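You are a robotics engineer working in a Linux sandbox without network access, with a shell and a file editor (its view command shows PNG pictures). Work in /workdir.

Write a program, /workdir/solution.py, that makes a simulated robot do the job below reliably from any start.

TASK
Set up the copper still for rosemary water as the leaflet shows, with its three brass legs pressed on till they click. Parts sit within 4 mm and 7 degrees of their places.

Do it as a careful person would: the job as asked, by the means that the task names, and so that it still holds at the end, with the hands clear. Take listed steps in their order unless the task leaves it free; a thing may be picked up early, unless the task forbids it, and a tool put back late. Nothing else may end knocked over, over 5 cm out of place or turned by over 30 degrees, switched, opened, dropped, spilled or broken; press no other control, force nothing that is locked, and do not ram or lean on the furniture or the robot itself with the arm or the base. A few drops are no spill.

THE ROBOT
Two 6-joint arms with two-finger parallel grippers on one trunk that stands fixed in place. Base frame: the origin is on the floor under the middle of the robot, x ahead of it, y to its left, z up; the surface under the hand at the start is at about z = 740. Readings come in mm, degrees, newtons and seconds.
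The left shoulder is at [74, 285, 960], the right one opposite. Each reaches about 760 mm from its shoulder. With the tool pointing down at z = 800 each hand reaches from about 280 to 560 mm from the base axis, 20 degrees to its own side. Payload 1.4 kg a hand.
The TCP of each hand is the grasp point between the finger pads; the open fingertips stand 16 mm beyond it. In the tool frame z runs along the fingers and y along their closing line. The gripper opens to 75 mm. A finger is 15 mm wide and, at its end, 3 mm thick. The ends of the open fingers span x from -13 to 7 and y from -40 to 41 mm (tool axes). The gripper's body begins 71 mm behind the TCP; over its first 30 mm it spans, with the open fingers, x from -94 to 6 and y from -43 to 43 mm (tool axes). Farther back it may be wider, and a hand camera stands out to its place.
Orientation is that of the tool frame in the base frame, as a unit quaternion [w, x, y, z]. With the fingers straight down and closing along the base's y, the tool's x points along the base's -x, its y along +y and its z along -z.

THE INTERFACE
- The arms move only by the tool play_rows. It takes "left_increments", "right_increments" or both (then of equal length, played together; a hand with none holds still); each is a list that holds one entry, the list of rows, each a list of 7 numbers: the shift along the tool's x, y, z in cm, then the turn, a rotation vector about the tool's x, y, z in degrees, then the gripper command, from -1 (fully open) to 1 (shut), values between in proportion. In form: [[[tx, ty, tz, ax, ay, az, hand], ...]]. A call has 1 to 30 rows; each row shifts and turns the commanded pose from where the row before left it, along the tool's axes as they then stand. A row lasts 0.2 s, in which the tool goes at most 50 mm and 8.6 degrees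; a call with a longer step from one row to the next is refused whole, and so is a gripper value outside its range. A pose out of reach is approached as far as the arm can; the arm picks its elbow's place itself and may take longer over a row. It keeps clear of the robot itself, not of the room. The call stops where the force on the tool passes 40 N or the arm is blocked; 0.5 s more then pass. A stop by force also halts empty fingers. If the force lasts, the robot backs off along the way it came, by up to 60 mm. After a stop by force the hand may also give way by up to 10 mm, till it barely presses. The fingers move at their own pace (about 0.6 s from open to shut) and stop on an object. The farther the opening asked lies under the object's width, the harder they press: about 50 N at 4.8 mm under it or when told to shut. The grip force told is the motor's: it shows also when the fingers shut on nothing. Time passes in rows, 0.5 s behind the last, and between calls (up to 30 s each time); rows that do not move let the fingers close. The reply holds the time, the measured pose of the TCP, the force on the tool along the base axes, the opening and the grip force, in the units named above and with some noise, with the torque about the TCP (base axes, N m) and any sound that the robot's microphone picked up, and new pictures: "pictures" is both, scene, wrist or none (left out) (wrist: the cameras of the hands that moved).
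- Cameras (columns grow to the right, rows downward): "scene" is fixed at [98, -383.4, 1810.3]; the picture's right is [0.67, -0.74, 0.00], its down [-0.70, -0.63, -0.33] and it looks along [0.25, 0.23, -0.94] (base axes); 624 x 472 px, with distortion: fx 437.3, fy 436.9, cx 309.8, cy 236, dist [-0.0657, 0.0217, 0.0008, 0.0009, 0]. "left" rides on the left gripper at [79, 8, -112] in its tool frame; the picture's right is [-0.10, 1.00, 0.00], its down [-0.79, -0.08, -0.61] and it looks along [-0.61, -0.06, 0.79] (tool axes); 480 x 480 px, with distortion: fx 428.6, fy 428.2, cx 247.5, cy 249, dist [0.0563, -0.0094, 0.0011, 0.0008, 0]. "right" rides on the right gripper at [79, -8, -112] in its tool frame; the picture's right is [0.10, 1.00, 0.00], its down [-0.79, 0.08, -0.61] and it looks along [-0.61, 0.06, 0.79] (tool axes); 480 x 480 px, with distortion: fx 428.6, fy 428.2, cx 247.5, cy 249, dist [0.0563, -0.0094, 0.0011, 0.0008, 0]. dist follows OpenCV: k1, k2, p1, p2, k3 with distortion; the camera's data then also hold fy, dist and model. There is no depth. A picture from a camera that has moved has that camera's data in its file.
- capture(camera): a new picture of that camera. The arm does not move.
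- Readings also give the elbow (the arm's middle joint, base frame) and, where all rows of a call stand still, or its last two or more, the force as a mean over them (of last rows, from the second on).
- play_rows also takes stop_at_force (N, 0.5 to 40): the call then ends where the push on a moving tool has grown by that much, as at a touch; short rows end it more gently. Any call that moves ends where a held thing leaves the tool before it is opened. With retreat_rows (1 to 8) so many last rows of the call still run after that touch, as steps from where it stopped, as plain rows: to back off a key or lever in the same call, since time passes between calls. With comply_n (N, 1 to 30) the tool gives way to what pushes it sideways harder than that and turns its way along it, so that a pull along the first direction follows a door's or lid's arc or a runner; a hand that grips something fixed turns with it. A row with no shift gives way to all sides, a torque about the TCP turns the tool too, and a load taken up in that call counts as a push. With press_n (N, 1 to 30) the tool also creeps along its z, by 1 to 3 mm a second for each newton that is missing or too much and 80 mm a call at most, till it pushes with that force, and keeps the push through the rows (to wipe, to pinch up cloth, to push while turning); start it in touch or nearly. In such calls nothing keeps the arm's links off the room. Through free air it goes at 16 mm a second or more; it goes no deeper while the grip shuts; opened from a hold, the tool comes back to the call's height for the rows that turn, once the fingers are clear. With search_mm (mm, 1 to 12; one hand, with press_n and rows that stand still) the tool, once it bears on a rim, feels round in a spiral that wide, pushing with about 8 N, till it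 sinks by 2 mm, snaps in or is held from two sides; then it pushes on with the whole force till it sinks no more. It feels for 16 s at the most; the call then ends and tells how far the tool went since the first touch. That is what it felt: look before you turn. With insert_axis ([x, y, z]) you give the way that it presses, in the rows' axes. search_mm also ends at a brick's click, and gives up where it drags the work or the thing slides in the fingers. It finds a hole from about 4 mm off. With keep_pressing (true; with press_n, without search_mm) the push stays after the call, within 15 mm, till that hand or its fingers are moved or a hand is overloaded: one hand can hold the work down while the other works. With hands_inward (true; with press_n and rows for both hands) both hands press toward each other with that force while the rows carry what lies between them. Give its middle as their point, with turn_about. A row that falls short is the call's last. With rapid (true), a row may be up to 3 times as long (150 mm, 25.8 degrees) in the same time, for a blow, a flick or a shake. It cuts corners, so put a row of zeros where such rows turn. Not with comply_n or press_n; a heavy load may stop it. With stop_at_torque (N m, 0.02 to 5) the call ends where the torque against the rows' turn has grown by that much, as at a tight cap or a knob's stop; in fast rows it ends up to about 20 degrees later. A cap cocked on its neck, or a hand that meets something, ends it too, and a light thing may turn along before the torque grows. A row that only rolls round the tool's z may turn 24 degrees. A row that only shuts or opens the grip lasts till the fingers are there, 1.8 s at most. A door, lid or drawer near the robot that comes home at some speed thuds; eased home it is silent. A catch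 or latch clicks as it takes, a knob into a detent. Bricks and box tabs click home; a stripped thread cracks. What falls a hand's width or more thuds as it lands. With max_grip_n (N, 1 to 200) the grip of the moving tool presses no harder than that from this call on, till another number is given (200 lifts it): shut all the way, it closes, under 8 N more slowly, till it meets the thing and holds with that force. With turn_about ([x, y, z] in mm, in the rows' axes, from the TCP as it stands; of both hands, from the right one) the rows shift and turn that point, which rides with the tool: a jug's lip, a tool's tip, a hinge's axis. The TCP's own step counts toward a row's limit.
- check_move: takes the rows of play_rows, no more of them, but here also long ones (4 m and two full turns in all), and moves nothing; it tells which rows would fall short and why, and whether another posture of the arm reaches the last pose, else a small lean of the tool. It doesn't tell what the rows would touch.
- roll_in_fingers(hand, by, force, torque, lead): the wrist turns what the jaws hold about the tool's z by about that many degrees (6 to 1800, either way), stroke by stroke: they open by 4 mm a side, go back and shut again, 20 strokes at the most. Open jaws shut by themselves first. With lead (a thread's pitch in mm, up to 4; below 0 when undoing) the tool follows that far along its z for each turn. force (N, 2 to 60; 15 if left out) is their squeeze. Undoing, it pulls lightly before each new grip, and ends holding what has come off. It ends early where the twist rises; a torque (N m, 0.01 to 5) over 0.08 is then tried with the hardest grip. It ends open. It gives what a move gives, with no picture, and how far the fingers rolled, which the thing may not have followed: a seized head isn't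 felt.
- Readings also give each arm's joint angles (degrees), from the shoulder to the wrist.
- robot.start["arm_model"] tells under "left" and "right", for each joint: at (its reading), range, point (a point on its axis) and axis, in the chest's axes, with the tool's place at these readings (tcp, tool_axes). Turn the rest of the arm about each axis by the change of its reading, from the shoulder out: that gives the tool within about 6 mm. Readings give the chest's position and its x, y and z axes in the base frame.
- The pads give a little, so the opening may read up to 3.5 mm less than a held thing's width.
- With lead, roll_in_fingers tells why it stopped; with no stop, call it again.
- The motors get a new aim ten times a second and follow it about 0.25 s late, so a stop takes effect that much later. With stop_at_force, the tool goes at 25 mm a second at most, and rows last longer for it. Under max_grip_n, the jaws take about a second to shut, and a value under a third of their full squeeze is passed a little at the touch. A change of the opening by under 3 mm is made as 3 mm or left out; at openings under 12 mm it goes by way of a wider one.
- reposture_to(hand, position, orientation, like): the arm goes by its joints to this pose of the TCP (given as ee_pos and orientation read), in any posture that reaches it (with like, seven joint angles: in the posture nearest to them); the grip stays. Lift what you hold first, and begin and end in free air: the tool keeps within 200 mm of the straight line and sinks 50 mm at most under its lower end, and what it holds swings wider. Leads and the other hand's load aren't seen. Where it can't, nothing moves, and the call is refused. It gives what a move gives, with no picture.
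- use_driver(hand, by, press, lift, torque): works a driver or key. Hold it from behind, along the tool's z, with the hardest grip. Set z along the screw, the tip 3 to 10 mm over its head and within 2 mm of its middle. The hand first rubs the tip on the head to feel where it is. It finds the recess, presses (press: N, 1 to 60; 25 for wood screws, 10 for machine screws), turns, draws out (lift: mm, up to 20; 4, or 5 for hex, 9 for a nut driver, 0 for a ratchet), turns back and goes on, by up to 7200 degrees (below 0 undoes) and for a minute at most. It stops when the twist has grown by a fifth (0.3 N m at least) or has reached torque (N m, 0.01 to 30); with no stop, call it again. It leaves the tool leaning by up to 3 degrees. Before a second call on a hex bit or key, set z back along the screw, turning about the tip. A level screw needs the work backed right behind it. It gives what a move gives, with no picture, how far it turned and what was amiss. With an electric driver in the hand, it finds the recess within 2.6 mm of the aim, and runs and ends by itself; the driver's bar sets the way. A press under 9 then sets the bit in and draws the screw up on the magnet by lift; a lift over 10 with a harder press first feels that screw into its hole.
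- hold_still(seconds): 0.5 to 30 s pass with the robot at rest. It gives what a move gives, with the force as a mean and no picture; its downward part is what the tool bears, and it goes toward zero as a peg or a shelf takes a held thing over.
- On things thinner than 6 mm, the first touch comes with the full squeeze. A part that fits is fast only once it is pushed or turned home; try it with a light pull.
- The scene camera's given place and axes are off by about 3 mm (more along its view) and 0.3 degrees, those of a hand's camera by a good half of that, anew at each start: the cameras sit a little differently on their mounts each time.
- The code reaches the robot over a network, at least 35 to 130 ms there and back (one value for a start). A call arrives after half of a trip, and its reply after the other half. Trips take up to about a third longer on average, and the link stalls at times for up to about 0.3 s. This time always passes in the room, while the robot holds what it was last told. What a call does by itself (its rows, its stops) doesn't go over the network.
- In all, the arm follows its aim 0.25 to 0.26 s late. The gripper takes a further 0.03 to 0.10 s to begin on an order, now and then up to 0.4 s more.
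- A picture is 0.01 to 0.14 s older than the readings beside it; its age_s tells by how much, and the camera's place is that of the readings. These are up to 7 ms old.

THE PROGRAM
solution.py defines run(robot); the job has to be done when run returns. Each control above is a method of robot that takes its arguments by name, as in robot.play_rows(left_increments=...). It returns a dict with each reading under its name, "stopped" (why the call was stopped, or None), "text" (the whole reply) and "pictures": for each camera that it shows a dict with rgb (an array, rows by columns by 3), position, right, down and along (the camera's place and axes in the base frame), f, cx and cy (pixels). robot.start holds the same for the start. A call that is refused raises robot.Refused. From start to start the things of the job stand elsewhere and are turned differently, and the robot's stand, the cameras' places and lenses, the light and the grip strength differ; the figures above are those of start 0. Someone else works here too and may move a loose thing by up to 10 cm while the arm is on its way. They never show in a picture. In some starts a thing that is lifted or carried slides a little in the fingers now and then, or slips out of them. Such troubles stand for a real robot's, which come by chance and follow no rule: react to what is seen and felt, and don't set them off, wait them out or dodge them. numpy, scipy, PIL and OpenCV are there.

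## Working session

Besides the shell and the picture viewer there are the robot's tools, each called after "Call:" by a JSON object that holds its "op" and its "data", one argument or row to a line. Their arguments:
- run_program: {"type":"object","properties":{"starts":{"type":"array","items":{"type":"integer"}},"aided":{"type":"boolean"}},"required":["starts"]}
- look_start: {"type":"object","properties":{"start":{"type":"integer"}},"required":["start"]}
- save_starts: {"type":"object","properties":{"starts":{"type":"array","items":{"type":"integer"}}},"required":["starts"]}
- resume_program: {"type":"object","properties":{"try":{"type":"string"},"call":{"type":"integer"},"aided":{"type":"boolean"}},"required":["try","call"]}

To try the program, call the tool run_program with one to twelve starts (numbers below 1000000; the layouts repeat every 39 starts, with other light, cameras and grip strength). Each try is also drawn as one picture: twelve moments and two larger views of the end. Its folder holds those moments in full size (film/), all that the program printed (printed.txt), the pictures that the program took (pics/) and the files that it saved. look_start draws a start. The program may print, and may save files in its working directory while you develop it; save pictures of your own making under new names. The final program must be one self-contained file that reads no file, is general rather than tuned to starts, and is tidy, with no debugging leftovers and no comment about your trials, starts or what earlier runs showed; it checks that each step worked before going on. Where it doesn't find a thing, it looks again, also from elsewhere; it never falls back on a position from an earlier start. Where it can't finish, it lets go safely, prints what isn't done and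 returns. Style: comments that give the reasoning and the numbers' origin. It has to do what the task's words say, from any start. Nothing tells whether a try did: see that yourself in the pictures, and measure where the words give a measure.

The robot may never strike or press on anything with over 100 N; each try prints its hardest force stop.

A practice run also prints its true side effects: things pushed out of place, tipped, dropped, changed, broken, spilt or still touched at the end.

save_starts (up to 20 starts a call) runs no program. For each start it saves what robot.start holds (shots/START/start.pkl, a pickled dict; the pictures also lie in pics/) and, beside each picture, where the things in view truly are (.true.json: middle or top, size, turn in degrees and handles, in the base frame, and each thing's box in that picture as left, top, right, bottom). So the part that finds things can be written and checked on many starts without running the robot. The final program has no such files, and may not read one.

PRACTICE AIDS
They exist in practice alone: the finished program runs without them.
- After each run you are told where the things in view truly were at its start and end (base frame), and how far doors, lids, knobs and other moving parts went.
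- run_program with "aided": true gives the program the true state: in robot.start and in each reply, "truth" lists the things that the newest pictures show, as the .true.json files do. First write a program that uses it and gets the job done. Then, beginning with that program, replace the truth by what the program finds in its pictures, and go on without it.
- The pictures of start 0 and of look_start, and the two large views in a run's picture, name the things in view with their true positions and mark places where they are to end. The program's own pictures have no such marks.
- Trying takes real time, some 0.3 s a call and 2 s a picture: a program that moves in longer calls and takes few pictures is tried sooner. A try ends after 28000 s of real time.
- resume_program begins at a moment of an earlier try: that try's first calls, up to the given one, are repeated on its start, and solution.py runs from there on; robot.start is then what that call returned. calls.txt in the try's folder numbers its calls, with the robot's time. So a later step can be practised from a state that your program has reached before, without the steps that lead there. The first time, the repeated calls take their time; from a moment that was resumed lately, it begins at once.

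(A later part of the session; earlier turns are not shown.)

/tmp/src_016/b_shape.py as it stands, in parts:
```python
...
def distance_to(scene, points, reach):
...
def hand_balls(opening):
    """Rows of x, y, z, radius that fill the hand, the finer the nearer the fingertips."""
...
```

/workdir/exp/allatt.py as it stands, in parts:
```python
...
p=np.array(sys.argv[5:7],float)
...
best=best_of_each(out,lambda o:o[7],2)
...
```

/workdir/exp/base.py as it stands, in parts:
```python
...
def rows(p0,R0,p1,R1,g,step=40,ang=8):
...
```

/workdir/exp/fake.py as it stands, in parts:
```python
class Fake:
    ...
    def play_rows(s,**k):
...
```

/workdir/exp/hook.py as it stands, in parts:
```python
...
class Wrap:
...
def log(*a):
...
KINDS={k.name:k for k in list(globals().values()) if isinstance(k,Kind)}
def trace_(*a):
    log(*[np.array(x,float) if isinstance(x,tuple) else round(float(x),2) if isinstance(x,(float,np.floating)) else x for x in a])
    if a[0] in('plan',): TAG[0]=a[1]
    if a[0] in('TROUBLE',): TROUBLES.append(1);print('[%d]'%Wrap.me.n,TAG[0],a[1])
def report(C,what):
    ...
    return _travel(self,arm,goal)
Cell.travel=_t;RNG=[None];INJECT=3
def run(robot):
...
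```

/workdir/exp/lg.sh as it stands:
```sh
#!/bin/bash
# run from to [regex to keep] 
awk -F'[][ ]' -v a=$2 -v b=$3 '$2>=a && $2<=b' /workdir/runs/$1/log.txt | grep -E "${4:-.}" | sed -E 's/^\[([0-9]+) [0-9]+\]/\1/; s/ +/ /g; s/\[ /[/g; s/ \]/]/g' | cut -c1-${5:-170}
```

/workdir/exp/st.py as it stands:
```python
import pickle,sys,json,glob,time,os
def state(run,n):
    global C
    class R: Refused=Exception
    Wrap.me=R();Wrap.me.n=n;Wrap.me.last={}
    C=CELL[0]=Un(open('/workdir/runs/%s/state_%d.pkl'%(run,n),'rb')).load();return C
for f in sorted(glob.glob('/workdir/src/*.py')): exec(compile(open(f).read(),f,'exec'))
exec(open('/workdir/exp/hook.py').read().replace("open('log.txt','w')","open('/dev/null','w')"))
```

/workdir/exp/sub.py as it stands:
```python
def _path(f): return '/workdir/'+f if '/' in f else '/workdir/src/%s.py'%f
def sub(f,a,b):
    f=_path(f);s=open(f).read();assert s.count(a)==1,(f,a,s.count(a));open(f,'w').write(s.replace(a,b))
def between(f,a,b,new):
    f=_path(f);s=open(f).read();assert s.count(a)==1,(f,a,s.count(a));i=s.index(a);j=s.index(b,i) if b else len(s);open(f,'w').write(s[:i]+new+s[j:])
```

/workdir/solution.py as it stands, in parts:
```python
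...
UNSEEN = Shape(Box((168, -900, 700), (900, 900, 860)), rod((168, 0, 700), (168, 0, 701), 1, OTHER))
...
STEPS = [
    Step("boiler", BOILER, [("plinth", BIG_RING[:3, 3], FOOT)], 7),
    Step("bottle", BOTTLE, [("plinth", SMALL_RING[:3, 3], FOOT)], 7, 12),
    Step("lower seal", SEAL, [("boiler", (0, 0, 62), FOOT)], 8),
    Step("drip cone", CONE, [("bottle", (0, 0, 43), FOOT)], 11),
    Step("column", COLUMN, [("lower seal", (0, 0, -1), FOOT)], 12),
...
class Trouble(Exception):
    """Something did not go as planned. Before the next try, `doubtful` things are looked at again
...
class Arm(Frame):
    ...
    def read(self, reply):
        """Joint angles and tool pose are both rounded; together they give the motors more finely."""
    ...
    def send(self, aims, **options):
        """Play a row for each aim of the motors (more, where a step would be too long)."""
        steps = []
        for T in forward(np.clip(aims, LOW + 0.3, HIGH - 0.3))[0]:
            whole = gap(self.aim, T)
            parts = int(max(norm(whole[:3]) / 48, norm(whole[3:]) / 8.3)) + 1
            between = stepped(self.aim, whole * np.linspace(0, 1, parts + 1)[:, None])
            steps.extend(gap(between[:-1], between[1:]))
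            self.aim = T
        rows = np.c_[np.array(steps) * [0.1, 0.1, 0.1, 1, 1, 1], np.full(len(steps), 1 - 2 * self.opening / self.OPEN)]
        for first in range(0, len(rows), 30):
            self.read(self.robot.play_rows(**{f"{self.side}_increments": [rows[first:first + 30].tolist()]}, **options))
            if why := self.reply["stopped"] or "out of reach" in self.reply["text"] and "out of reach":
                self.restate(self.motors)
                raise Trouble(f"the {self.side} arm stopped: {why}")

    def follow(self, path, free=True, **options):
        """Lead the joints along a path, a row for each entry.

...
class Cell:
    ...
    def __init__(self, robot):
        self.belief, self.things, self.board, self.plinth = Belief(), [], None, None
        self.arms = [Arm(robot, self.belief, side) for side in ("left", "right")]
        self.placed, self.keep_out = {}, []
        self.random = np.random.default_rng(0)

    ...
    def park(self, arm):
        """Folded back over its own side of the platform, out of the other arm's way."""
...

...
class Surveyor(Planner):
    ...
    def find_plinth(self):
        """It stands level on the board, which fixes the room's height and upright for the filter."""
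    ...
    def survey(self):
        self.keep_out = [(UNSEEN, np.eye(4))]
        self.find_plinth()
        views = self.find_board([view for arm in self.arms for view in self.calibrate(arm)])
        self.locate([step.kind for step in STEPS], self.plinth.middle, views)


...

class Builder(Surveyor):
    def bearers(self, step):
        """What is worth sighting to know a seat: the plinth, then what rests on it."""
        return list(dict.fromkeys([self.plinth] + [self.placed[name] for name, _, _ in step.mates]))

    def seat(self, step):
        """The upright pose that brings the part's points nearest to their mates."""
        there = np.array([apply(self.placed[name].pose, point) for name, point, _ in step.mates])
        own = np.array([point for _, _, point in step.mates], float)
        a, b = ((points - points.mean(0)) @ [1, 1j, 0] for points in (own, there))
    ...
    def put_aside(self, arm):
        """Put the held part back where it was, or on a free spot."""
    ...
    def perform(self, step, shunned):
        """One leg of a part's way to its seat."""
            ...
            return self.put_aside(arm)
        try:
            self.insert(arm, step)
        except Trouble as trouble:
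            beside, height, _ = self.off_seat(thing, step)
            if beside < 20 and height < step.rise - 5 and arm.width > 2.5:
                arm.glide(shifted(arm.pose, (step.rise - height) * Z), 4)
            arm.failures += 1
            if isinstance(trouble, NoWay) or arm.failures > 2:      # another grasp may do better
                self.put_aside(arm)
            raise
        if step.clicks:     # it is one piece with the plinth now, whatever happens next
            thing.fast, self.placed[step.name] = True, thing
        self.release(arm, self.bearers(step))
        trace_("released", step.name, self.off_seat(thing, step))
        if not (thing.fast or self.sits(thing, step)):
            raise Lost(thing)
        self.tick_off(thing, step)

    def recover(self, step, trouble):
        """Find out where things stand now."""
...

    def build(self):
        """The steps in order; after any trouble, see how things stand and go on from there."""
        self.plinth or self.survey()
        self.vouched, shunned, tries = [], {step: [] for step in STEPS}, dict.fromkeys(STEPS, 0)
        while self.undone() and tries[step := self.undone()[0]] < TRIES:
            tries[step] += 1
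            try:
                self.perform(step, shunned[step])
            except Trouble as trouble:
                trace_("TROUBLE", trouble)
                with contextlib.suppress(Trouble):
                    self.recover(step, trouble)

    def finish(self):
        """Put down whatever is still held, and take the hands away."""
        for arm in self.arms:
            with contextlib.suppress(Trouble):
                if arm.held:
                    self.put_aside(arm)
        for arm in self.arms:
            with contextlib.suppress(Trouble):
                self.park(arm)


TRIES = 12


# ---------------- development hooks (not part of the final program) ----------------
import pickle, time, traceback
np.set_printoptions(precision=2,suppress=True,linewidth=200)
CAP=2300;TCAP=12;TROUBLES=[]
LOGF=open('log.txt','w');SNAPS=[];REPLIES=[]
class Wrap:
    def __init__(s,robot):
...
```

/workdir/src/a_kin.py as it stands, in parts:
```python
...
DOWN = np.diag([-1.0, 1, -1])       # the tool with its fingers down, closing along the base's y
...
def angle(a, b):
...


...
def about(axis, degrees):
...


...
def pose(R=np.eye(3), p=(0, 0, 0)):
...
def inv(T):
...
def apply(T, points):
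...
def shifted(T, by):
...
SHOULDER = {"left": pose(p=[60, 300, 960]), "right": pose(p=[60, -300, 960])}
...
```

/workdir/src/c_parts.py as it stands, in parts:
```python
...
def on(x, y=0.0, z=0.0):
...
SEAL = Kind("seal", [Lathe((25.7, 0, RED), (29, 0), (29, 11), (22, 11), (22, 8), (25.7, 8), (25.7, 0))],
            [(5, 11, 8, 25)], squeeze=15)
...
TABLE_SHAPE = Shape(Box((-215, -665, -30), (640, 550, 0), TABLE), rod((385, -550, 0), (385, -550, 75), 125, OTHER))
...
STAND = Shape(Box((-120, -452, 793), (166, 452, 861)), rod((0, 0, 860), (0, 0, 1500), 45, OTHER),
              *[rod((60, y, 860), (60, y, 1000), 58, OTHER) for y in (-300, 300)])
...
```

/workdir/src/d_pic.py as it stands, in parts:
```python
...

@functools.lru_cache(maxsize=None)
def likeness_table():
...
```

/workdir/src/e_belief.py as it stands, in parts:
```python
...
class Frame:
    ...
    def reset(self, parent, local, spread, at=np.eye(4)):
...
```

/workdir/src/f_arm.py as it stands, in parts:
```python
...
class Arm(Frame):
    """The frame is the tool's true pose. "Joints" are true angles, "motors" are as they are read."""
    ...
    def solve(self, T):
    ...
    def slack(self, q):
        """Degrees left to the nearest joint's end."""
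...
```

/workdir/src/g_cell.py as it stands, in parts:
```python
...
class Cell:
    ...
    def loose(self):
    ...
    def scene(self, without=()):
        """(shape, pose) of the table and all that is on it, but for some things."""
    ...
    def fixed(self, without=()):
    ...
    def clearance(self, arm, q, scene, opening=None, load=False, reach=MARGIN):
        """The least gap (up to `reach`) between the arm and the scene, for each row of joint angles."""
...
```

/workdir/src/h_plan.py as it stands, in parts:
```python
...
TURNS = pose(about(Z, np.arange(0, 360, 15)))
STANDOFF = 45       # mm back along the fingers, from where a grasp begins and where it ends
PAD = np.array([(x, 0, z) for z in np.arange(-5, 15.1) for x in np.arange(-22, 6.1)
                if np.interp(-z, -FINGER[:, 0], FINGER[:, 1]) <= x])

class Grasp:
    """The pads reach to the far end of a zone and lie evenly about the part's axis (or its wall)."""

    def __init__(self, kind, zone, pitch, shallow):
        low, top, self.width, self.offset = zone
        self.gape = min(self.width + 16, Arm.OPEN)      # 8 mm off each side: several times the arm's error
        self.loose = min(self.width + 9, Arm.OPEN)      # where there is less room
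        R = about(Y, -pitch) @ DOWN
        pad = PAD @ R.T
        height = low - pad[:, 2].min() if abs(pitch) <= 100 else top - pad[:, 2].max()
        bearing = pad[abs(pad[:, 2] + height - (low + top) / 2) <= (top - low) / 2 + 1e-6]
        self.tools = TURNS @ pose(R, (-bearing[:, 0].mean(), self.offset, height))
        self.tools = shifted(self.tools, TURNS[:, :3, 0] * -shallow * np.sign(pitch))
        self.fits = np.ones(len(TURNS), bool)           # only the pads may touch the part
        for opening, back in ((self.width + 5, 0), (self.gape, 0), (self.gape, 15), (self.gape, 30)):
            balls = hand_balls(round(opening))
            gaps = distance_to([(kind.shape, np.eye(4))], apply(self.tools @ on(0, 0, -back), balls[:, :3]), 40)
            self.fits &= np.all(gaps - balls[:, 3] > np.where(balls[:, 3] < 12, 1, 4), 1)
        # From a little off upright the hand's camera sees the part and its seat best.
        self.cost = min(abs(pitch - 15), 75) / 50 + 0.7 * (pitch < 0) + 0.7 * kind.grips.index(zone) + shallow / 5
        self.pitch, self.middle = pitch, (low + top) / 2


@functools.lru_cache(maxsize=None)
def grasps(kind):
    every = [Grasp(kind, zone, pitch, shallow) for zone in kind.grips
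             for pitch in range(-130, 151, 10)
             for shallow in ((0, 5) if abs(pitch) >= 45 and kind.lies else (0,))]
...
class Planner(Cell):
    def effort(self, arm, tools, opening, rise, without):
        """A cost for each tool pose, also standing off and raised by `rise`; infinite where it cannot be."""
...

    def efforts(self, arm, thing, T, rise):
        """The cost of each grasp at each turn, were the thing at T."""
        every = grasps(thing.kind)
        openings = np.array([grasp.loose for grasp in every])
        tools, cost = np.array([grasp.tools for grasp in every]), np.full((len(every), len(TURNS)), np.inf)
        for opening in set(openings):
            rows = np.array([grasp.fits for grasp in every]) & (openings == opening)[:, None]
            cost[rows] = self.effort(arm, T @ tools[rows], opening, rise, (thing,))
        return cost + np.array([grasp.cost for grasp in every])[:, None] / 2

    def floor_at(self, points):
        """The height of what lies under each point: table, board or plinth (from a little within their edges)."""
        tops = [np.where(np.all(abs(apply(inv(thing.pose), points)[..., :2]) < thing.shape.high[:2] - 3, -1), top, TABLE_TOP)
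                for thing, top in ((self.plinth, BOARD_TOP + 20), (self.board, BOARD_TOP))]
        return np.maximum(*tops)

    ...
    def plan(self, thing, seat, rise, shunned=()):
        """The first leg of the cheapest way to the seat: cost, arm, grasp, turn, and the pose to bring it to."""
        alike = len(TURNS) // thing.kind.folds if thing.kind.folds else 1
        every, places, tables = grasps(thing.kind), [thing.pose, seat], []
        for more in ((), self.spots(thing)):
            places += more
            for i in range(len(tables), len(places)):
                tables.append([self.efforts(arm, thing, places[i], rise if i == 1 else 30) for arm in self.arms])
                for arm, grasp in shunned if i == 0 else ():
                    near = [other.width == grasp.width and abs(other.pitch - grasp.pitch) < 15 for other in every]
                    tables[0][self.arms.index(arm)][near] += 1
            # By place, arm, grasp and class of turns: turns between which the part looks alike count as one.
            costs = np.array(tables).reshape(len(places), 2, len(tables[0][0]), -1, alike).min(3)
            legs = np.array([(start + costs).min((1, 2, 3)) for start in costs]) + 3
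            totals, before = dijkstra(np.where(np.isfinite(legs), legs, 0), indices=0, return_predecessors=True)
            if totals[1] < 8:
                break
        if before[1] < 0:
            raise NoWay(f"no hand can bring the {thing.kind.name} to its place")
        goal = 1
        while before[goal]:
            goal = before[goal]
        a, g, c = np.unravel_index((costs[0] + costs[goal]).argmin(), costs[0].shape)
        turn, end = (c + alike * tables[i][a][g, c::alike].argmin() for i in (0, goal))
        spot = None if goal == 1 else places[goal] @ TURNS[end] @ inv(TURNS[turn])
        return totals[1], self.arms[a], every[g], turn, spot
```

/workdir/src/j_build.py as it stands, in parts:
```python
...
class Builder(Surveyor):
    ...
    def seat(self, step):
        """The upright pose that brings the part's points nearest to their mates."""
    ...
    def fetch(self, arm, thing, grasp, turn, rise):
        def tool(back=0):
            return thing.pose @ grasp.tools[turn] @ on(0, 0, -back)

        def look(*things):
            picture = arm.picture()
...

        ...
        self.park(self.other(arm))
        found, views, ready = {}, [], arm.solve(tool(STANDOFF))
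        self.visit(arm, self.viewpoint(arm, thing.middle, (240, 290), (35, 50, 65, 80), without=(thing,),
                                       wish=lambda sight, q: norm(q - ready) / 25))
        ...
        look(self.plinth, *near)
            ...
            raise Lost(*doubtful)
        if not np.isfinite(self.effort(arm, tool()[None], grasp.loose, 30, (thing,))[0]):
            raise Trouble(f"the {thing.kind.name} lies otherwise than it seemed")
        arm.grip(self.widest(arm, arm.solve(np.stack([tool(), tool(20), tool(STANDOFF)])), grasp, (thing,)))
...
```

```bash
cd /workdir; cat > /tmp/e.py <<'EOF'
exec(open('/workdir/exp/sub.py').read())
sub('j_build','''            if isinstance(trouble, NoWay) or arm.failures > 2:      # another grasp may do better
                self.put_aside(arm)
                trouble.mistaken += [thing] * (not isinstance(trouble, NoWay))
''','''            if isinstance(trouble, NoWay):      # another grasp will do better
                self.put_aside(arm)
            elif arm.failures > 2:              # it may even be held the wrong way round
                self.put_aside(arm)
                trouble.mistaken.append(thing)
''')
between('j_build','    def build(self):',None,'''    def build(self):
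        """The steps in order; after any trouble, see how things stand and go on from there."""
        shunned, tries = {step: [] for step in STEPS}, dict.fromkeys(STEPS, 0)
        while self.undone() and tries[step := self.undone()[0]] < self.TRIES:
            tries[step] += 1
            try:
                if not self.surveyed:
                    self.survey()
                self.perform(step, shunned[step])
            except SETBACKS as setback:
                print(f"{step.name}: {setback}")
                trace_("TROUBLE", setback)
                with contextlib.suppress(*SETBACKS):
                    self.recover(step, setback if isinstance(setback, Trouble) else Trouble(setback))

    def finish(self):
        """Put down whatever is still held, and take the hands away."""
        for arm in self.arms:
            with contextlib.suppress(*SETBACKS):
                if arm.held:
                    self.put_aside(arm)
        for arm in self.arms:
            with contextlib.suppress(*SETBACKS):
                self.park(arm)


def run(robot):
    builder = Builder(robot)
    builder.build()
    builder.finish()
    undone = ", ".join(step.name for step in builder.undone())
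    print(f"Not in place: {undone}." if undone else "The still is set up.")
''')
sub('j_build','''class Builder(Surveyor):
''','''# A pose that has no solution (out of reach, or a fit without data) ends a try like any trouble.
SETBACKS = (Trouble, ValueError)


class Builder(Surveyor):
    TRIES = 12          # for each step; a regrasp or a search takes one too

''')
sub('g_cell','''        self.placed, self.keep_out = {}, []
''','''        self.placed, self.keep_out, self.vouched, self.surveyed = {}, [], [], False
''')
sub('i_survey','''        self.keep_out = [(UNSEEN, np.eye(4))]
        self.find_plinth()
''','''        self.board, self.keep_out = None, [(UNSEEN, np.eye(4))]
        self.find_plinth()
''')
sub('i_survey','''self.plinth.middle, views)''','''self.plinth.middle, views)
        self.surveyed = True''')
sub('f_arm','''            self.read(self.robot.play_rows(**{f"{self.side}_increments": [rows[first:first + 30].tolist()]}, **options))
            if why := self.reply["stopped"] or "out of reach" in self.reply["text"] and "out of reach":
''','''            try:
                self.read(self.robot.play_rows(**{f"{self.side}_increments": [rows[first:first + 30].tolist()]}, **options))
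                why = self.reply["stopped"] or "out of reach" in self.reply["text"] and "out of reach"
            except self.robot.Refused as refusal:
                why = repr(refusal)
            if why:
''')
sub('exp/hook.py',"TROUBLES.append(1);print('[%d]'%Wrap.me.n,TAG[0],a[1])","TROUBLES.append(1);print('  at',Wrap.me.n);isinstance(a[1],Trouble) or log(traceback.format_exc())")
sub('exp/hook.py','INJECT=3','INJECT=0')
EOF
python /tmp/e.py; cat exp/build.sh; exp/build.sh exp/hook.py; python -m pyflakes solution.py 2>/dev/null | head; python -c "import solution"; rm -f log.txt
```

```text
#!/bin/bash
cd /workdir; cat src/*.py "$@" > solution.py; python -m py_compile solution.py && wc -l solution.py
2395 solution.py
```

Call:
{"op": "run_program", "data": {
  "starts": [17,18,19,20,21,24],
  "aided": false
}}

```text
start 17: the program ran to its end; ended at 1764 s after 817 calls; force stops 0; side effects: none; picture: runs/029_start17/film.png
truly, at the start (base frame, mm): still plinth middle [393.0, 60.0, 764.0], turned -90.0 degrees; copper boiler middle [453.0, 282.0, 783.0], turned -90.0 degrees; red seal middle [332.0, 311.0, 753.0], turned -48.0 degrees; herb basket middle [246.0, 292.0, 780.0], turned -90.0 degrees; red seal middle [195.0, 408.0, 753.0], turned -2.0 degrees; copper dome middle [303.0, 487.0, 771.0], turned 45.0 degrees; blue bottle middle [218.0, -121.0, 775.0], turned 114.0 degrees; drip cone middle [280.0, -276.0, 764.0], turned -57.0 degrees; cooler cradle middle [450.0, -172.0, 756.0], turned -90.0 degrees; copper cooler middle [476.0, -333.0, 778.0], turned 86.0 degrees; copper coil middle [201.0, -335.0, 795.0], turned 116.0 degrees; arched pipe middle [253.0, 60.0, 785.0], turned -90.0 degrees; dial thermometer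 middle [355.0, -344.0, 755.0], turned -81.0 degrees; brass leg middle [333.0, -130.0, 798.0], turned -90.0 degrees; brass leg middle [333.0, -176.0, 798.0], turned -90.0 degrees; brass leg middle [333.0, -222.0, 798.0], turned -90.0 degrees
truly, at the end (base frame, mm): still plinth middle [393.0, 60.0, 764.0], turned -90.0 degrees; copper boiler middle [393.0, 128.0, 803.0], turned -123.0 degrees; red seal middle [393.0, 127.0, 835.0], turned -79.0 degrees; copper column middle [393.0, 127.0, 860.0], turned 43.0 degrees; herb basket middle [393.0, 127.0, 876.0], turned -157.0 degrees; red seal middle [195.0, 408.0, 753.0], turned -2.0 degrees; copper dome middle [303.0, 487.0, 771.0], turned 45.0 degrees; blue bottle middle [393.0, -6.0, 795.0], turned 118.0 degrees; drip cone middle [393.0, -5.0, 827.0], turned -61.0 degrees; cooler cradle middle [450.0, -172.0, 756.0], turned -90.0 degrees; copper cooler middle [476.0, -333.0, 778.0], turned 86.0 degrees; copper coil middle [201.0, -335.0, 795.0], turned 116.0 degrees; arched pipe middle [253.0, 60.0, 785.0], turned -90.0 degrees; dial thermometer middle [355.0, -344.0, 755.0], turned -81.0 degrees; brass leg middle [333.0, -130.0, 798.0], turned -90.0 degrees; brass leg middle [333.0, -176.0, 798.0], turned -90.0 degrees
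column: the left arm stopped: stopped in row 11 (left hand): the held thing left the tool; the commanded pose is now the measured one
  at 498
upper seal: no hand can bring the upper seal to its place
  at 607
upper seal: no hand can bring the upper seal to its place
  at 626
upper seal: no hand can bring the upper seal to its place
  at 646
upper seal: no hand can bring the upper seal to its place
  at 663
upper seal: no hand can bring the upper seal to its place
  at 683
upper seal: no hand can bring the upper seal to its place
  at 703
upper seal: no hand can bring the upper seal to its place
  at 720
upper seal: no hand can bring the upper seal to its place
  at 740
upper seal: no hand can bring the upper seal to its place
  at 760
upper seal: no hand can bring the upper seal to its place
  at 777
upper seal: no hand can bring the upper seal to its place
  at 797
upper seal: no hand can bring the upper seal to its place
  at 817
FAILED herb basket RuntimeError('dev cap')

start 18: the program ran to its end; ended at 1918 s after 971 calls; force stops 0; side effects: none; picture: runs/029_start18/film.png
truly, at the start (base frame, mm): still plinth middle [443.0, -90.0, 764.0], turned -90.0 degrees; copper boiler middle [503.0, 132.0, 783.0], turned -90.0 degrees; red seal middle [388.0, 135.0, 753.0], turned -90.0 degrees; copper column middle [399.0, 343.0, 771.0], turned 167.0 degrees; herb basket middle [296.0, 142.0, 780.0], turned -90.0 degrees; red seal middle [271.0, 256.0, 753.0], turned 117.0 degrees; copper dome middle [513.0, 271.0, 779.0], turned -136.0 degrees; blue bottle middle [264.0, -262.0, 775.0], turned 164.0 degrees; drip cone middle [338.0, -466.0, 764.0], turned 145.0 degrees; cooler cradle middle [500.0, -322.0, 756.0], turned -90.0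 degrees; copper cooler middle [558.0, -443.0, 778.0], turned -47.0 degrees; copper coil middle [462.0, -466.0, 795.0], turned 116.0 degrees; arched pipe middle [303.0, -90.0, 785.0], turned -90.0 degrees; dial thermometer middle [275.0, -416.0, 763.0], turned 56.0 degrees; brass leg middle [383.0, -280.0, 798.0], turned -90.0 degrees; brass leg middle [383.0, -326.0, 798.0], turned -90.0 degrees
truly, at the end (base frame, mm): still plinth middle [443.0, -90.0, 764.0], turned -90.0 degrees; copper boiler middle [443.0, -22.0, 803.0], turned -109.0 degrees; red seal middle [444.0, -22.0, 835.0], turned -96.0 degrees; copper column middle [444.0, -22.0, 860.0], turned 123.0 degrees; red seal middle [445.0, -23.0, 888.0], turned 85.0 degrees; copper dome middle [444.0, -23.0, 913.0], turned 179.0 degrees; blue bottle middle [443.0, -155.0, 795.0], turned 163.0 degrees; drip cone middle [444.0, -155.0, 827.0], turned -169.0 degrees; cooler cradle middle [443.0, -163.0, 869.0], turned -90.0 degrees; copper cooler middle [443.0, -156.0, 895.0], turned -16.0 degrees; copper coil middle [443.0, -155.0, 898.0], turned 157.0 degrees; arched pipe middle [444.0, -89.0, 967.0], turned -91.0 degrees; dial thermometer middle [444.0, -89.0, 1002.0], turned 149.0 degrees; brass leg middle [403.0, -133.0, 819.0], turned -58.0 degrees; brass leg middle [443.0, -202.0, 819.0], turned -62.0 degrees; still kit board middle [408.0, -90.0, 754.0], turned -90.0 degrees
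undone: []

start 19: the program ran to its end; ended at 2006 s after 1050 calls; force stops 0; side effects: none; picture: runs/029_start19/film.png
truly, at the start (base frame, mm): still plinth middle [443.0, -40.0, 764.0], turned -90.0 degrees; copper boiler middle [503.0, 182.0, 783.0], turned -90.0 degrees; red seal middle [388.0, 185.0, 753.0], turned -90.0 degrees; herb basket middle [296.0, 192.0, 780.0], turned -90.0 degrees; red seal middle [560.0, 321.0, 753.0], turned -62.0 degrees; copper dome middle [449.0, 299.0, 779.0], turned 170.0 degrees; blue bottle middle [251.0, -263.0, 775.0], turned 4.0 degrees; drip cone middle [339.0, -410.0, 764.0], turned 149.0 degrees; cooler cradle middle [500.0, -272.0, 756.0], turned -90.0 degrees; copper cooler middle [533.0, -451.0, 776.0], turned 141.0 degrees; copper coil middle [398.0, -455.0, 787.0], turned 80.0 degrees; arched pipe middle [303.0, -40.0, 785.0], turned -90.0 degrees; dial thermometer middle [318.0, -467.0, 755.0], turned -123.0 degrees; brass leg middle [383.0, -230.0, 798.0], turned -90.0 degrees; brass leg middle [383.0, -276.0, 798.0], turned -90.0 degrees; brass leg middle [383.0, -322.0, 798.0], turned -90.0 degrees
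truly, at the end (base frame, mm): still plinth middle [443.0, -40.0, 764.0], turned -90.0 degrees; copper boiler middle [443.0, 28.0, 803.0], turned -112.0 degrees; red seal middle [442.0, 28.0, 835.0], turned -105.0 degrees; copper column middle [443.0, 28.0, 860.0], turned -30.0 degrees; red seal middle [443.0, 27.0, 888.0], turned -91.0 degrees; copper dome middle [443.0, 27.0, 913.0], turned 134.0 degrees; cooler cradle middle [443.0, -112.0, 869.0], turned -90.0 degrees; copper cooler middle [444.0, -104.0, 895.0], turned -169.0 degrees; copper coil middle [444.0, -105.0, 898.0], turned 137.0 degrees; arched pipe middle [444.0, -39.0, 967.0], turned -89.0 degrees; dial thermometer middle [444.0, -39.0, 1002.0], turned -48.0 degrees; brass leg middle [443.0, -152.0, 819.0], turned -89.0 degrees; brass leg middle [403.0, -83.0, 819.0], turned -60.0 degrees
undone: []

start 20: the program ran to its end; ended at 1902 s after 1002 calls; force stops 0; side effects: none; picture: runs/029_start20/film.png
truly, at the start (base frame, mm): still plinth middle [443.0, -40.0, 764.0], turned -90.0 degrees; copper boiler middle [522.0, 175.0, 783.0], turned 5.0 degrees; red seal middle [388.0, 185.0, 753.0], turned -90.0 degrees; copper column middle [471.0, 382.0, 775.0], turned 95.0 degrees; herb basket middle [296.0, 192.0, 780.0], turned -90.0 degrees; red seal middle [577.0, 355.0, 750.0], turned -28.0 degrees; copper dome middle [266.0, 382.0, 775.0], turned -94.0 degrees; blue bottle middle [260.0, -180.0, 775.0], turned -45.0 degrees; drip cone middle [290.0, -453.0, 756.0], turned 153.0 degrees; cooler cradle middle [475.0, -270.0, 756.0], turned 13.0 degrees; copper cooler middle [555.0, -428.0, 778.0], turned -81.0 degrees; copper coil middle [466.0, -367.0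, 795.0], turned -166.0 degrees; arched pipe middle [303.0, -40.0, 785.0], turned -90.0 degrees; dial thermometer middle [467.0, -444.0, 755.0], turned -18.0 degrees; brass leg middle [383.0, -230.0, 798.0], turned -90.0 degrees; brass leg middle [383.0, -276.0, 798.0], turned -90.0 degrees
truly, at the end (base frame, mm): still plinth middle [443.0, -40.0, 764.0], turned -90.0 degrees; copper boiler middle [444.0, 29.0, 803.0], turned -6.0 degrees; red seal middle [444.0, 28.0, 835.0], turned -99.0 degrees; copper column middle [443.0, 28.0, 860.0], turned 30.0 degrees; red seal middle [443.0, 28.0, 888.0], turned -72.0 degrees; copper dome middle [443.0, 28.0, 913.0], turned -165.0 degrees; blue bottle middle [443.0, -105.0, 795.0], turned -45.0 degrees; cooler cradle middle [449.0, -101.0, 869.0], turned 30.0 degrees; copper cooler middle [444.0, -105.0, 895.0], turned -32.0 degrees; copper coil middle [444.0, -105.0, 898.0], turned -117.0 degrees; arched pipe middle [443.0, -38.0, 967.0], turned -90.0 degrees; dial thermometer middle [443.0, -38.0, 1002.0], turned 29.0 degrees; brass leg middle [403.0, -83.0, 819.0], turned -56.0 degrees; brass leg middle [443.0, -152.0, 819.0], turned -72.0 degrees
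herb basket: the herb basket is not where it was
  at 478
undone: []

start 21: the program ran to its end; ended at 1980 s after 1063 calls; force stops 0; side effects: none; picture: runs/029_start21/film.png
truly, at the start (base frame, mm): still plinth middle [443.0, -40.0, 764.0], turned -90.0 degrees; copper boiler middle [527.0, 175.0, 783.0], turned 163.0 degrees; red seal middle [388.0, 185.0, 753.0], turned -90.0 degrees; copper column middle [416.0, 383.0, 775.0], turned 85.0 degrees; herb basket middle [296.0, 192.0, 780.0], turned -90.0 degrees; red seal middle [408.0, 272.0, 753.0], turned 73.0 degrees; copper dome middle [510.0, 293.0, 779.0], turned 144.0 degrees; blue bottle middle [268.0, -182.0, 775.0], turned 43.0 degrees; drip cone middle [267.0, -337.0, 764.0], turned 175.0 degrees; cooler cradle middle [521.0, -276.0, 756.0], turned -145.0 degrees; copper cooler middle [496.0, -470.0, 770.0], turned 81.0 degrees; copper coil middle [362.0, -408.0, 795.0], turned -16.0 degrees; arched pipe middle [303.0, -40.0, 785.0], turned -90.0 degrees; dial thermometer middle [278.0, -428.0, 763.0], turned 17.0 degrees; brass leg middle [383.0, -230.0, 798.0], turned -90.0 degrees; brass leg middle [383.0, -276.0, 798.0], turned -90.0 degrees
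truly, at the end (base frame, mm): still plinth middle [443.0, -40.0, 764.0], turned -90.0 degrees; copper boiler middle [443.0, 28.0, 803.0], turned 145.0 degrees; red seal middle [443.0, 27.0, 835.0], turned -102.0 degrees; copper column middle [443.0, 27.0, 860.0], turned 40.0 degrees; red seal middle [443.0, 27.0, 888.0], turned 50.0 degrees; copper dome middle [443.0, 26.0, 913.0], turned 110.0 degrees; blue bottle middle [443.0, -105.0, 795.0], turned 43.0 degrees; drip cone middle [444.0, -105.0, 827.0], turned -149.0 degrees; cooler cradle middle [443.0, -112.0, 869.0], turned -90.0 degrees; copper cooler middle [443.0, -105.0, 895.0], turned 130.0 degrees; copper coil middle [444.0, -106.0, 898.0], turned 32.0 degrees; arched pipe middle [444.0, -40.0, 967.0], turned -90.0 degrees; dial thermometer middle [443.0, -39.0, 1002.0], turned 127.0 degrees; brass leg middle [483.0, -83.0, 819.0], turned -72.0 degrees; brass leg middle [403.0, -83.0, 819.0], turned -62.0 degrees; brass leg middle [443.0, -152.0, 819.0], turned -74.0 degrees
undone: []

start 24: the program ran to its end; ended at 2216 s after 1133 calls; force stops 0; side effects: none; picture: runs/029_start24/film.png
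truly, at the start (base frame, mm): still plinth middle [393.0, -40.0, 764.0], turned -90.0 degrees; copper boiler middle [453.0, 182.0, 783.0], turned -90.0 degrees; red seal middle [338.0, 185.0, 753.0], turned -90.0 degrees; copper column middle [513.0, 374.0, 775.0], turned 9.0 degrees; herb basket middle [246.0, 192.0, 780.0], turned -90.0 degrees; red seal middle [209.0, 276.0, 753.0], turned -22.0 degrees; copper dome middle [391.0, 378.0, 775.0], turned 145.0 degrees; blue bottle middle [282.0, -284.0, 775.0], turned -145.0 degrees; drip cone middle [319.0, -389.0, 764.0], turned 60.0 degrees; cooler cradle middle [450.0, -272.0, 756.0], turned -90.0 degrees; copper cooler middle [466.0, -432.0, 778.0], turned -61.0 degrees; copper coil middle [286.0, -462.0, 787.0], turned 165.0 degrees; arched pipe middle [253.0, -40.0, 785.0], turned -90.0 degrees; dial thermometer middle [204.0, -430.0, 763.0], turned -47.0 degrees; brass leg middle [333.0, -230.0, 798.0], turned -90.0 degrees; brass leg middle [333.0, -276.0, 798.0], turned -90.0 degrees
truly, at the end (base frame, mm): still plinth middle [393.0, -40.0, 764.0], turned -90.0 degrees; copper boiler middle [392.0, 28.0, 803.0], turned -114.0 degrees; red seal middle [392.0, 28.0, 835.0], turned -96.0 degrees; copper column middle [392.0, 28.0, 860.0], turned -57.0 degrees; red seal middle [392.0, 27.0, 888.0], turned 20.0 degrees; copper dome middle [392.0, 27.0, 913.0], turned 76.0 degrees; cooler cradle middle [393.0, -113.0, 869.0], turned -90.0 degrees; copper cooler middle [393.0, -106.0, 895.0], turned -14.0 degrees; copper coil middle [393.0, -106.0, 898.0], turned -117.0 degrees; arched pipe middle [392.0, -39.0, 967.0], turned -90.0 degrees; dial thermometer middle [393.0, -39.0, 1002.0], turned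 -122.0 degrees; brass leg middle [393.0, -152.0, 819.0], turned -75.0 degrees; brass leg middle [353.0, -83.0, 819.0], turned -46.0 degrees
undone: []
```

```bash
cd /workdir; cat exp/mc.py; ls runs/029_start17/state_* | tr '\n' ' '; exp/lg.sh 029_start17 470 630 'plan|TROUB|finds|released|SURVEY' 200; sed -n '/^SHOULDER/,/^def forward/p' src/a_kin.py
```

```text
exec(open('/workdir/exp/st.py').read())
"mc.py N kinds.. : is there a plan for things dropped at random?"
rng=np.random.default_rng(int(os.environ.get('SEED',0)));N=int(sys.argv[1])
runs=['026_start122','026_start123','026_start148','026_start150','026_start151','026_start154','025_start103','025_start114']
index={}
for r in runs:
    for f in glob.glob('/workdir/runs/%s/state_*.pkl'%r):
        n=int(f.split('_')[-1][:-4]);C=state(r,n);index.setdefault(C.undone()[0].kind.name,[]).append((r,n))
for name in sys.argv[2:]:
    K=KINDS[name];res={}
    for tilt in (K.lies or (0,)):
      for i in range(N):
        r,n=index[name][rng.integers(len(index[name]))];C=state(r,n);step=C.undone()[0]
        t=[t for t in C.loose() if t.kind is K][0];seat=C.seat(step);home=t.middle
        while True:
            s=rng.uniform(-0.1,1);p=home+s*(seat[:3,3]-home)+np.r_[rng.normal(0,45,2),0]
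            R=about(Z,rng.uniform(0,360))@about(X,tilt)
            T=pose(R,np.r_[(p-R@K.shape.centre)[:2],C.floor_at(p)-K.lowest(R)]);pts=apply(T,K.shape.corners[::3])
            if distance_to(C.scene((t,)),pts,5).min()>-0.6 and pts[:,0].min()>190: break
        t.reset(None,T,np.ones(6));t0=time.process_time()
        try: P=C.plan(t,seat,step.rise);txt='%.0f'%P[0]
        except NoWay:
            near=sorted((distance_to([(o.shape,o.pose)],pts,99).min(),o.kind.name) for o in C.things if o not in(t,C.board))[:2]
            t1=time.process_time();sw=next(C.sweeps(t),None);txt='NO' if sw is None else 'SW(%.0f,%.0fs)'%(norm((sw[2]-sw[1])[:3,3]),time.process_time()-t1);txt+='[%s %d %s z%.0f %s]'%(r[-3:],n,p[:2].round(),C.floor_at(p),' '.join('%s%.0f'%(b[:4],a) for a,b in near))
        res.setdefault(tilt,[]).append(txt)
      print(name,tilt,' '.join(res[tilt]),'(%.0fs)'%(time.process_time()-t0),flush=True)
runs/029_start17/state_218.pkl runs/029_start17/state_266.pkl runs/029_start17/state_322.pkl runs/029_start17/state_382.pkl runs/029_start17/state_446.pkl runs/029_start17/state_476.pkl runs/029_start17/state_517.pkl runs/029_start17/state_564.pkl runs/029_start17/state_607.pkl runs/029_start17/state_626.pkl runs/029_start17/state_646.pkl runs/029_start17/state_663.pkl runs/029_start17/state_683.pkl runs/029_start17/state_703.pkl runs/029_start17/state_720.pkl runs/029_start17/state_740.pkl runs/029_start17/state_760.pkl runs/029_start17/state_777.pkl runs/029_start17/state_797.pkl runs/029_start17/state_817.pkl 476 plan column 6.02 left 60 50 17 False [418.99 418.74 772.95]
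498 TROUBLE the left arm stopped: stopped in row 11 (left hand): the held thing left the tool; the commanded pose is now the measured one
517 finds column 0.62/238 [461. 384. 779.] 0;
517 plan column 4.47 left 10 50 1 False [461.45 384.39 779.15]
564 released column [0.19 -0.22 0.22]
564 plan herb basket 4.79 left 20 12 2 False [248.34 293.79 779.23]
607 released herb basket [1.26 -1.44 1.94]
607 TROUBLE no hand can bring the upper seal to its place
626 finds seal 0.63/149 [198. 411. 754.] 15;
626 TROUBLE no hand can bring the upper seal to its place
SHOULDER = {"left": pose(p=[60, 300, 960]), "right": pose(p=[60, -300, 960])}
LOW = np.array([-140.0, -88, 2, -88, 2, -118])
HIGH = np.array([140.0, 118, 175, 88, 178, 118])


def forward(q):
```

View /workdir/runs/029_start17/film.png

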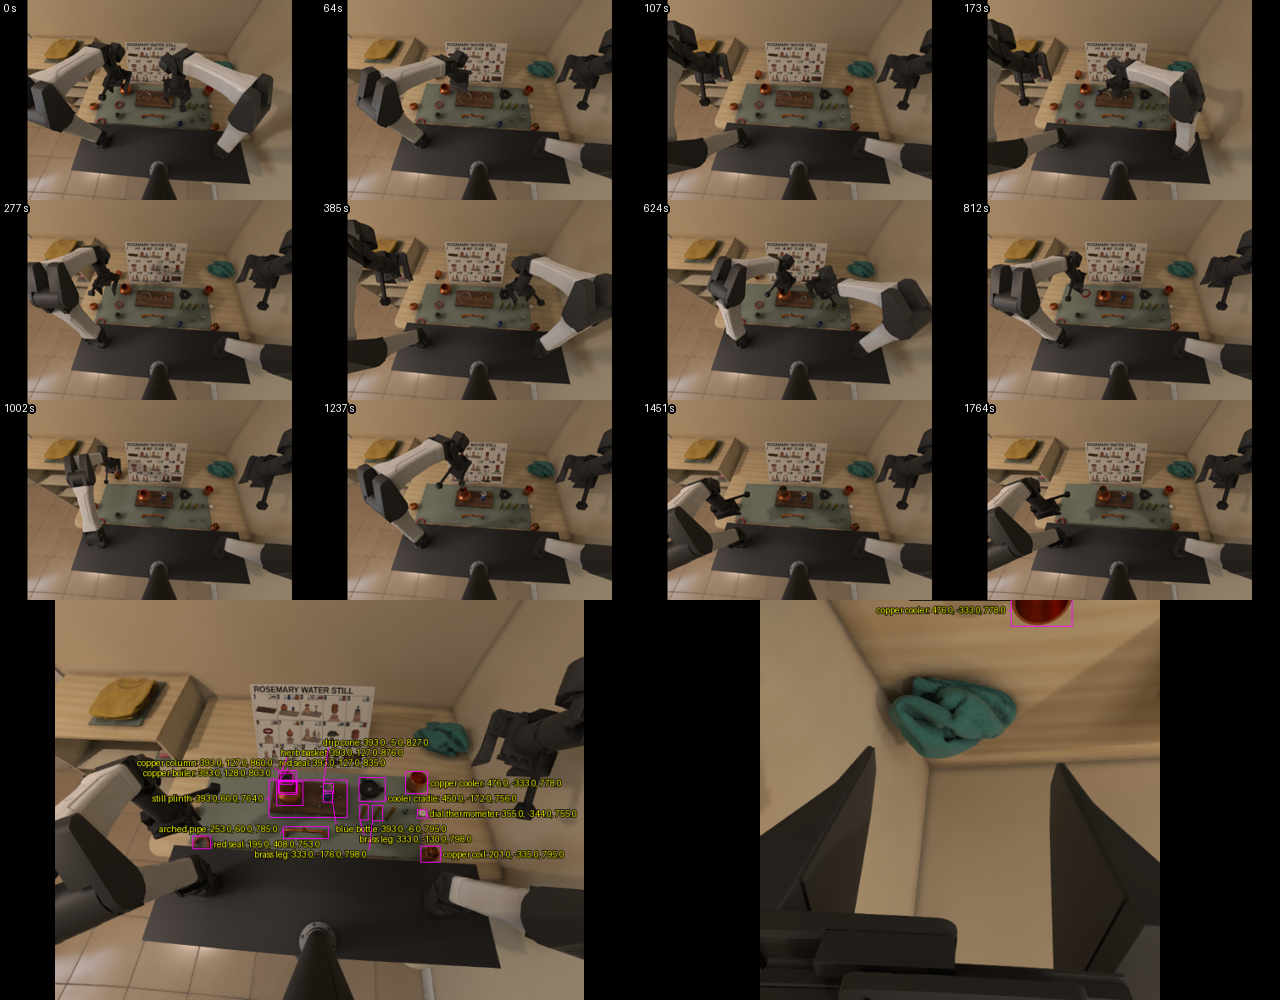

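```bash
cd /workdir; cat > /tmp/t.py <<'EOF'
exec(open('/workdir/exp/st.py').read())
C=state('029_start17',607);t=[t for t in C.loose() if t.kind is SEAL][0];print(t.middle,angle(t.pose[:3,2],Z),C.arms[0].parent.pose[:3,3],(C.arms[0].joints-C.arms[0].motors))
arm=C.arms[0]
for T in (t.pose,pose(p=[195,408,748])):
  t.reset(None,T,np.ones(6))
  print('efforts',C.efforts(arm,t,t.pose,30).min())
  for g in grasps(SEAL):
    tools=t.pose@g.tools[g.fits]
    q=arm.solve(np.stack([tools,tools@on(0,0,-STANDOFF),shifted(tools,30*Z)]));sl=arm.slack(q).min(0)
    floor=C.scene([x for x in C.things if x is not C.board]);rest=[p for p in C.fixed((C.board,t)) if p[0] is not TABLE_SHAPE]
    stand,read=[(STAND,arm.parent.pose@inv(SHOULDER['left']))],q-arm.joints+arm.motors
    ok=np.flatnonzero(sl>0)
    if not len(ok): continue
    gf=C.clearance(arm,q[0,ok],floor,g.loose,reach=15)+2;gr=np.min([C.clearance(arm,k[ok],rest,g.loose,reach=15) for k in q],0);gs=C.clearance(arm,read[0,ok],stand,g.loose,reach=15)
    m=np.minimum.reduce([gf,gr,gs,sl[ok]-4]);i=m.argmax()
    print(g.pitch,'best turn',np.flatnonzero(g.fits)[ok[i]],'slack %.0f floor %.1f rest %.1f stand %.1f'%(sl[ok[i]],gf[i],gr[i],gs[i]),q[0,ok[i]].round(),tools[ok[i],:3,3].round())
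EOF
python /tmp/t.py
```

```text
[197.65 410.41 753.67] 14.796995699026061 [ 43.23 295.81 960.12] [-0.34  0.33 -0.1  -4.32 -1.24  4.37]
efforts inf
0 best turn 20 slack 17 floor 8.8 rest -7.3 stand -4.4 [ 33.   3. 158.   6.  97.  75.] [209. 430. 772.]
10 best turn 18 slack 6 floor 10.8 rest -15.2 stand -11.0 [ 39.   0. 160.  11. 107. 111.] [216. 420. 775.]
20 best turn 19 slack 5 floor 10.6 rest -23.3 stand -16.3 [ 50.   5. 156.  15. 119. 109.] [212. 426. 774.]
30 best turn 20 slack 3 floor 10.3 rest -35.0 stand -24.9 [ 62.  10. 155.  16. 131. 107.] [207. 432. 772.]
40 best turn 22 slack 10 floor 8.9 rest -37.2 stand -35.8 [ 75.  13. 165.  -6. 143.  85.] [193. 436. 768.]
50 best turn 23 slack 2 floor 8.2 rest -46.8 stand -42.4 [ 85.  25. 173. -33. 153.  74.] [186. 435. 765.]
efforts 1.7494300306374442
0 best turn 19 slack 24 floor 6.9 rest 8.4 stand 10.8 [ 23.  10. 151.  19.  90.  98.] [219. 416. 768.]
10 best turn 19 slack 14 floor 7.2 rest 4.9 stand 8.0 [ 31.  11. 148.  24.  99. 106.] [219. 416. 769.]
20 best turn 19 slack 4 floor 7.4 rest 1.3 stand 5.6 [ 39.  14. 144.  31. 108. 115.] [218. 418. 769.]
30 best turn 20 slack 6 floor 7.6 rest -10.3 stand -3.4 [ 49.  16. 143.  32. 118. 111.] [214. 425. 769.]
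40 best turn 21 slack 6 floor 7.7 rest -25.5 stand -15.7 [ 59.  18. 145.  29. 128. 107.] [209. 430. 768.]
50 best turn 22 slack 5 floor 7.8 rest -35.2 stand -28.6 [ 69.  19. 149.  22. 139. 104.] [202. 433. 767.]
60 best turn 23 slack 2 floor 7.8 rest -42.0 stand -37.3 [ 79.  22. 157.   8. 149.  98.] [194. 434. 766.]
```

```bash
cd /workdir; cat > /tmp/e.py <<'EOF'
exec(open('/workdir/exp/sub.py').read())
between('h_plan','class Grasp:','@functools.lru_cache','''class Grasp:
    """The pads reach to the far end of a zone and lie evenly about the part's axis (or its wall)."""
    # Where there is no other way, the hand comes in askew and the pads set the part straight as they shut.
    SKEWS, SKEW_COSTS = (0, -15, 15), np.array([0, 5, 5])

    def __init__(self, kind, zone, pitch, shallow):
        low, top, self.width, self.offset = zone
        self.pitch, self.middle = pitch, (low + top) / 2
        self.gape = min(self.width + 16, Arm.OPEN)      # 8 mm off each side: several times the arm's error
        self.loose = min(self.width + 9, Arm.OPEN)      # where there is less room
        R = about(Y, -pitch) @ DOWN
        pad = PAD @ R.T
        height = low - pad[:, 2].min() if abs(pitch) <= 100 else top - pad[:, 2].max()
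        bearing = pad[abs(pad[:, 2] + height - self.middle) <= (top - low) / 2 + 1e-6]
        tool = pose(R, (-bearing[:, 0].mean() - shallow * np.sign(pitch), 0, height - self.middle))
        self.tools = TURNS @ pose(about(X, np.array(self.SKEWS)), (0, self.offset, self.middle))[:, None] @ tool
        self.fits = np.ones(self.tools.shape[:2], bool)     # by skew and turn: only the pads may touch the part
        for opening, back, skews in ((self.width + 5, 0, 1), (self.gape, 0, 3), (self.gape, 15, 3), (self.gape, 30, 3)):
            balls = hand_balls(round(opening))
            gaps = distance_to([(kind.shape, np.eye(4))], apply(self.tools[:skews] @ on(0, 0, -back), balls[:, :3]), 40)
            self.fits[:skews] &= np.all(gaps - balls[:, 3] > np.where(balls[:, 3] < 12, 1, 4), -1)
        self.fits &= self.fits[0]
        # From a little off upright the hand's camera sees the part and its seat best.
        self.cost = min(abs(pitch - 15), 75) / 50 + 0.7 * (pitch < 0) + 0.7 * kind.grips.index(zone) + shallow / 5


''')
between('h_plan','    def efforts(self','    def floor_at','''    def efforts(self, arm, thing, T, rise, skews=1):
        """The cost of each grasp at each turn, were the thing at T."""
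        every = grasps(thing.kind)
        openings = np.array([grasp.loose for grasp in every])
        tools, fits = np.array([grasp.tools[:skews] for grasp in every]), np.array([grasp.fits[:skews] for grasp in every])
        cost = np.full(fits.shape, np.inf)
        for opening in set(openings):
            rows = fits & (openings == opening)[:, None, None]
            cost[rows] = self.effort(arm, T @ tools[rows], opening, rise, (thing,))
        return (cost + Grasp.SKEW_COSTS[:skews, None]).min(1) + np.array([grasp.cost for grasp in every])[:, None] / 2

''')
sub('h_plan','''self.efforts(arm, thing, places[i], rise if i == 1 else 30) for arm''','''self.efforts(arm, thing, places[i], rise if i == 1 else 30, 1 if i else 3) for arm''')
sub('j_build','''            return thing.pose @ grasp.tools[turn] @ on(0, 0, -back)
''','''            return thing.pose @ grasp.tools[skew, turn] @ on(0, 0, -back)

        def costs():
            tools = thing.pose @ grasp.tools[:, turn]
            return np.where(grasp.fits[:, turn], self.effort(arm, tools, grasp.loose, 30, (thing,)) + grasp.SKEW_COSTS, np.inf)
''')
sub('j_build','''        found, views, ready = {}, [], arm.solve(tool(STANDOFF))
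''','''        found, views, skew = {}, [], costs().argmin()
        ready = arm.solve(tool(STANDOFF))
''')
sub('j_build','''        if not np.isfinite(self.effort(arm, tool()[None], grasp.loose, 30, (thing,))[0]):
''','''        skew = costs().argmin()
        if not np.isfinite(costs()[skew]):
''')
EOF
python /tmp/e.py; grep -n "\.tools\|\.fits" src/*.py | cut -c1-110; cat > /tmp/t.py <<'EOF'
exec(open('/workdir/exp/st.py').read())
for K in KINDS.values():
    if K.grips: print(K.name,len(grasps(K)),np.sum([g.fits.any(1) for g in grasps(K)],0),end='; ')
C=state('029_start17',607);t=[t for t in C.loose() if t.kind is SEAL][0];step=C.undone()[0]
t0=time.process_time();P=C.plan(t,C.seat(step),step.rise);print(P[0],P[1].side,P[2].pitch,P[3],P[4] is None,time.process_time()-t0)
g=P[2];print(C.effort(P[1],t.pose@g.tools[:,P[3]],g.loose,30,(t,)),(t.pose@g.tools[:,P[3]])[:,:3,2:])
C=state('029_start17',564);step=C.undone()[0];t=[t for t in C.loose() if t.kind is step.kind][0]
t0=time.process_time();P=C.plan(t,C.seat(step),step.rise);print(P[0],P[1].side,P[2].pitch,P[3],P[4] is None,time.process_time()-t0)
EOF
python /tmp/t.py
```

```text
src/h_plan.py:28:        self.tools = TURNS @ pose(about(X, np.array(self.SKEWS)), (0, self.offset, self.middl
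src/h_plan.py:29:        self.fits = np.ones(self.tools.shape[:2], bool)     # by skew and turn: only the pads
src/h_plan.py:32:            gaps = distance_to([(kind.shape, np.eye(4))], apply(self.tools[:skews] @ on(0, 0,
src/h_plan.py:33:            self.fits[:skews] &= np.all(gaps - balls[:, 3] > np.where(balls[:, 3] < 12, 1, 4)
src/h_plan.py:34:        self.fits &= self.fits[0]
src/h_plan.py:44:    return [grasp for grasp in every if grasp.fits.any()]
src/h_plan.py:73:        tools, fits = np.array([grasp.tools[:skews] for grasp in every]), np.array([grasp.fit
src/j_build.py:37:            return thing.pose @ grasp.tools[skew, turn] @ on(0, 0, -back)
src/j_build.py:40:            tools = thing.pose @ grasp.tools[:, turn]
src/j_build.py:41:            return np.where(grasp.fits[:, turn], self.effort(arm, tools, grasp.loose, 30, (t
boiler 19 [19  0  0]; bottle 81 [81 81 81]; seal 10 [10  9  9]; drip cone 49 [49 49 49]; column 98 [98 92 92]; herb basket 86 [86 81 81]; dome 79 [79 77 77]; leg 142 [142 121 121]; cradle 28 [28 10  9]; cooler 98 [98 91 91]; coil 79 [79 79 79]; pipe 32 [32 31 31]; thermometer 49 [49 49 49]; 11.886317917822145 left 10 18 True 0.21924141000000041
[ inf 2.83  inf] [[[  0.3  216.16]
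  [ -0.15 419.62]
  [ -0.94 774.55]]

 [[  0.06 219.33]
  [ -0.23 420.62]
  [ -0.97 774.95]]

 [[  0.53 213.22]
  [ -0.07 418.63]
  [ -0.85 773.3 ]]]
4.791527064006287 left 20 2 True 0.7697904999999992
```

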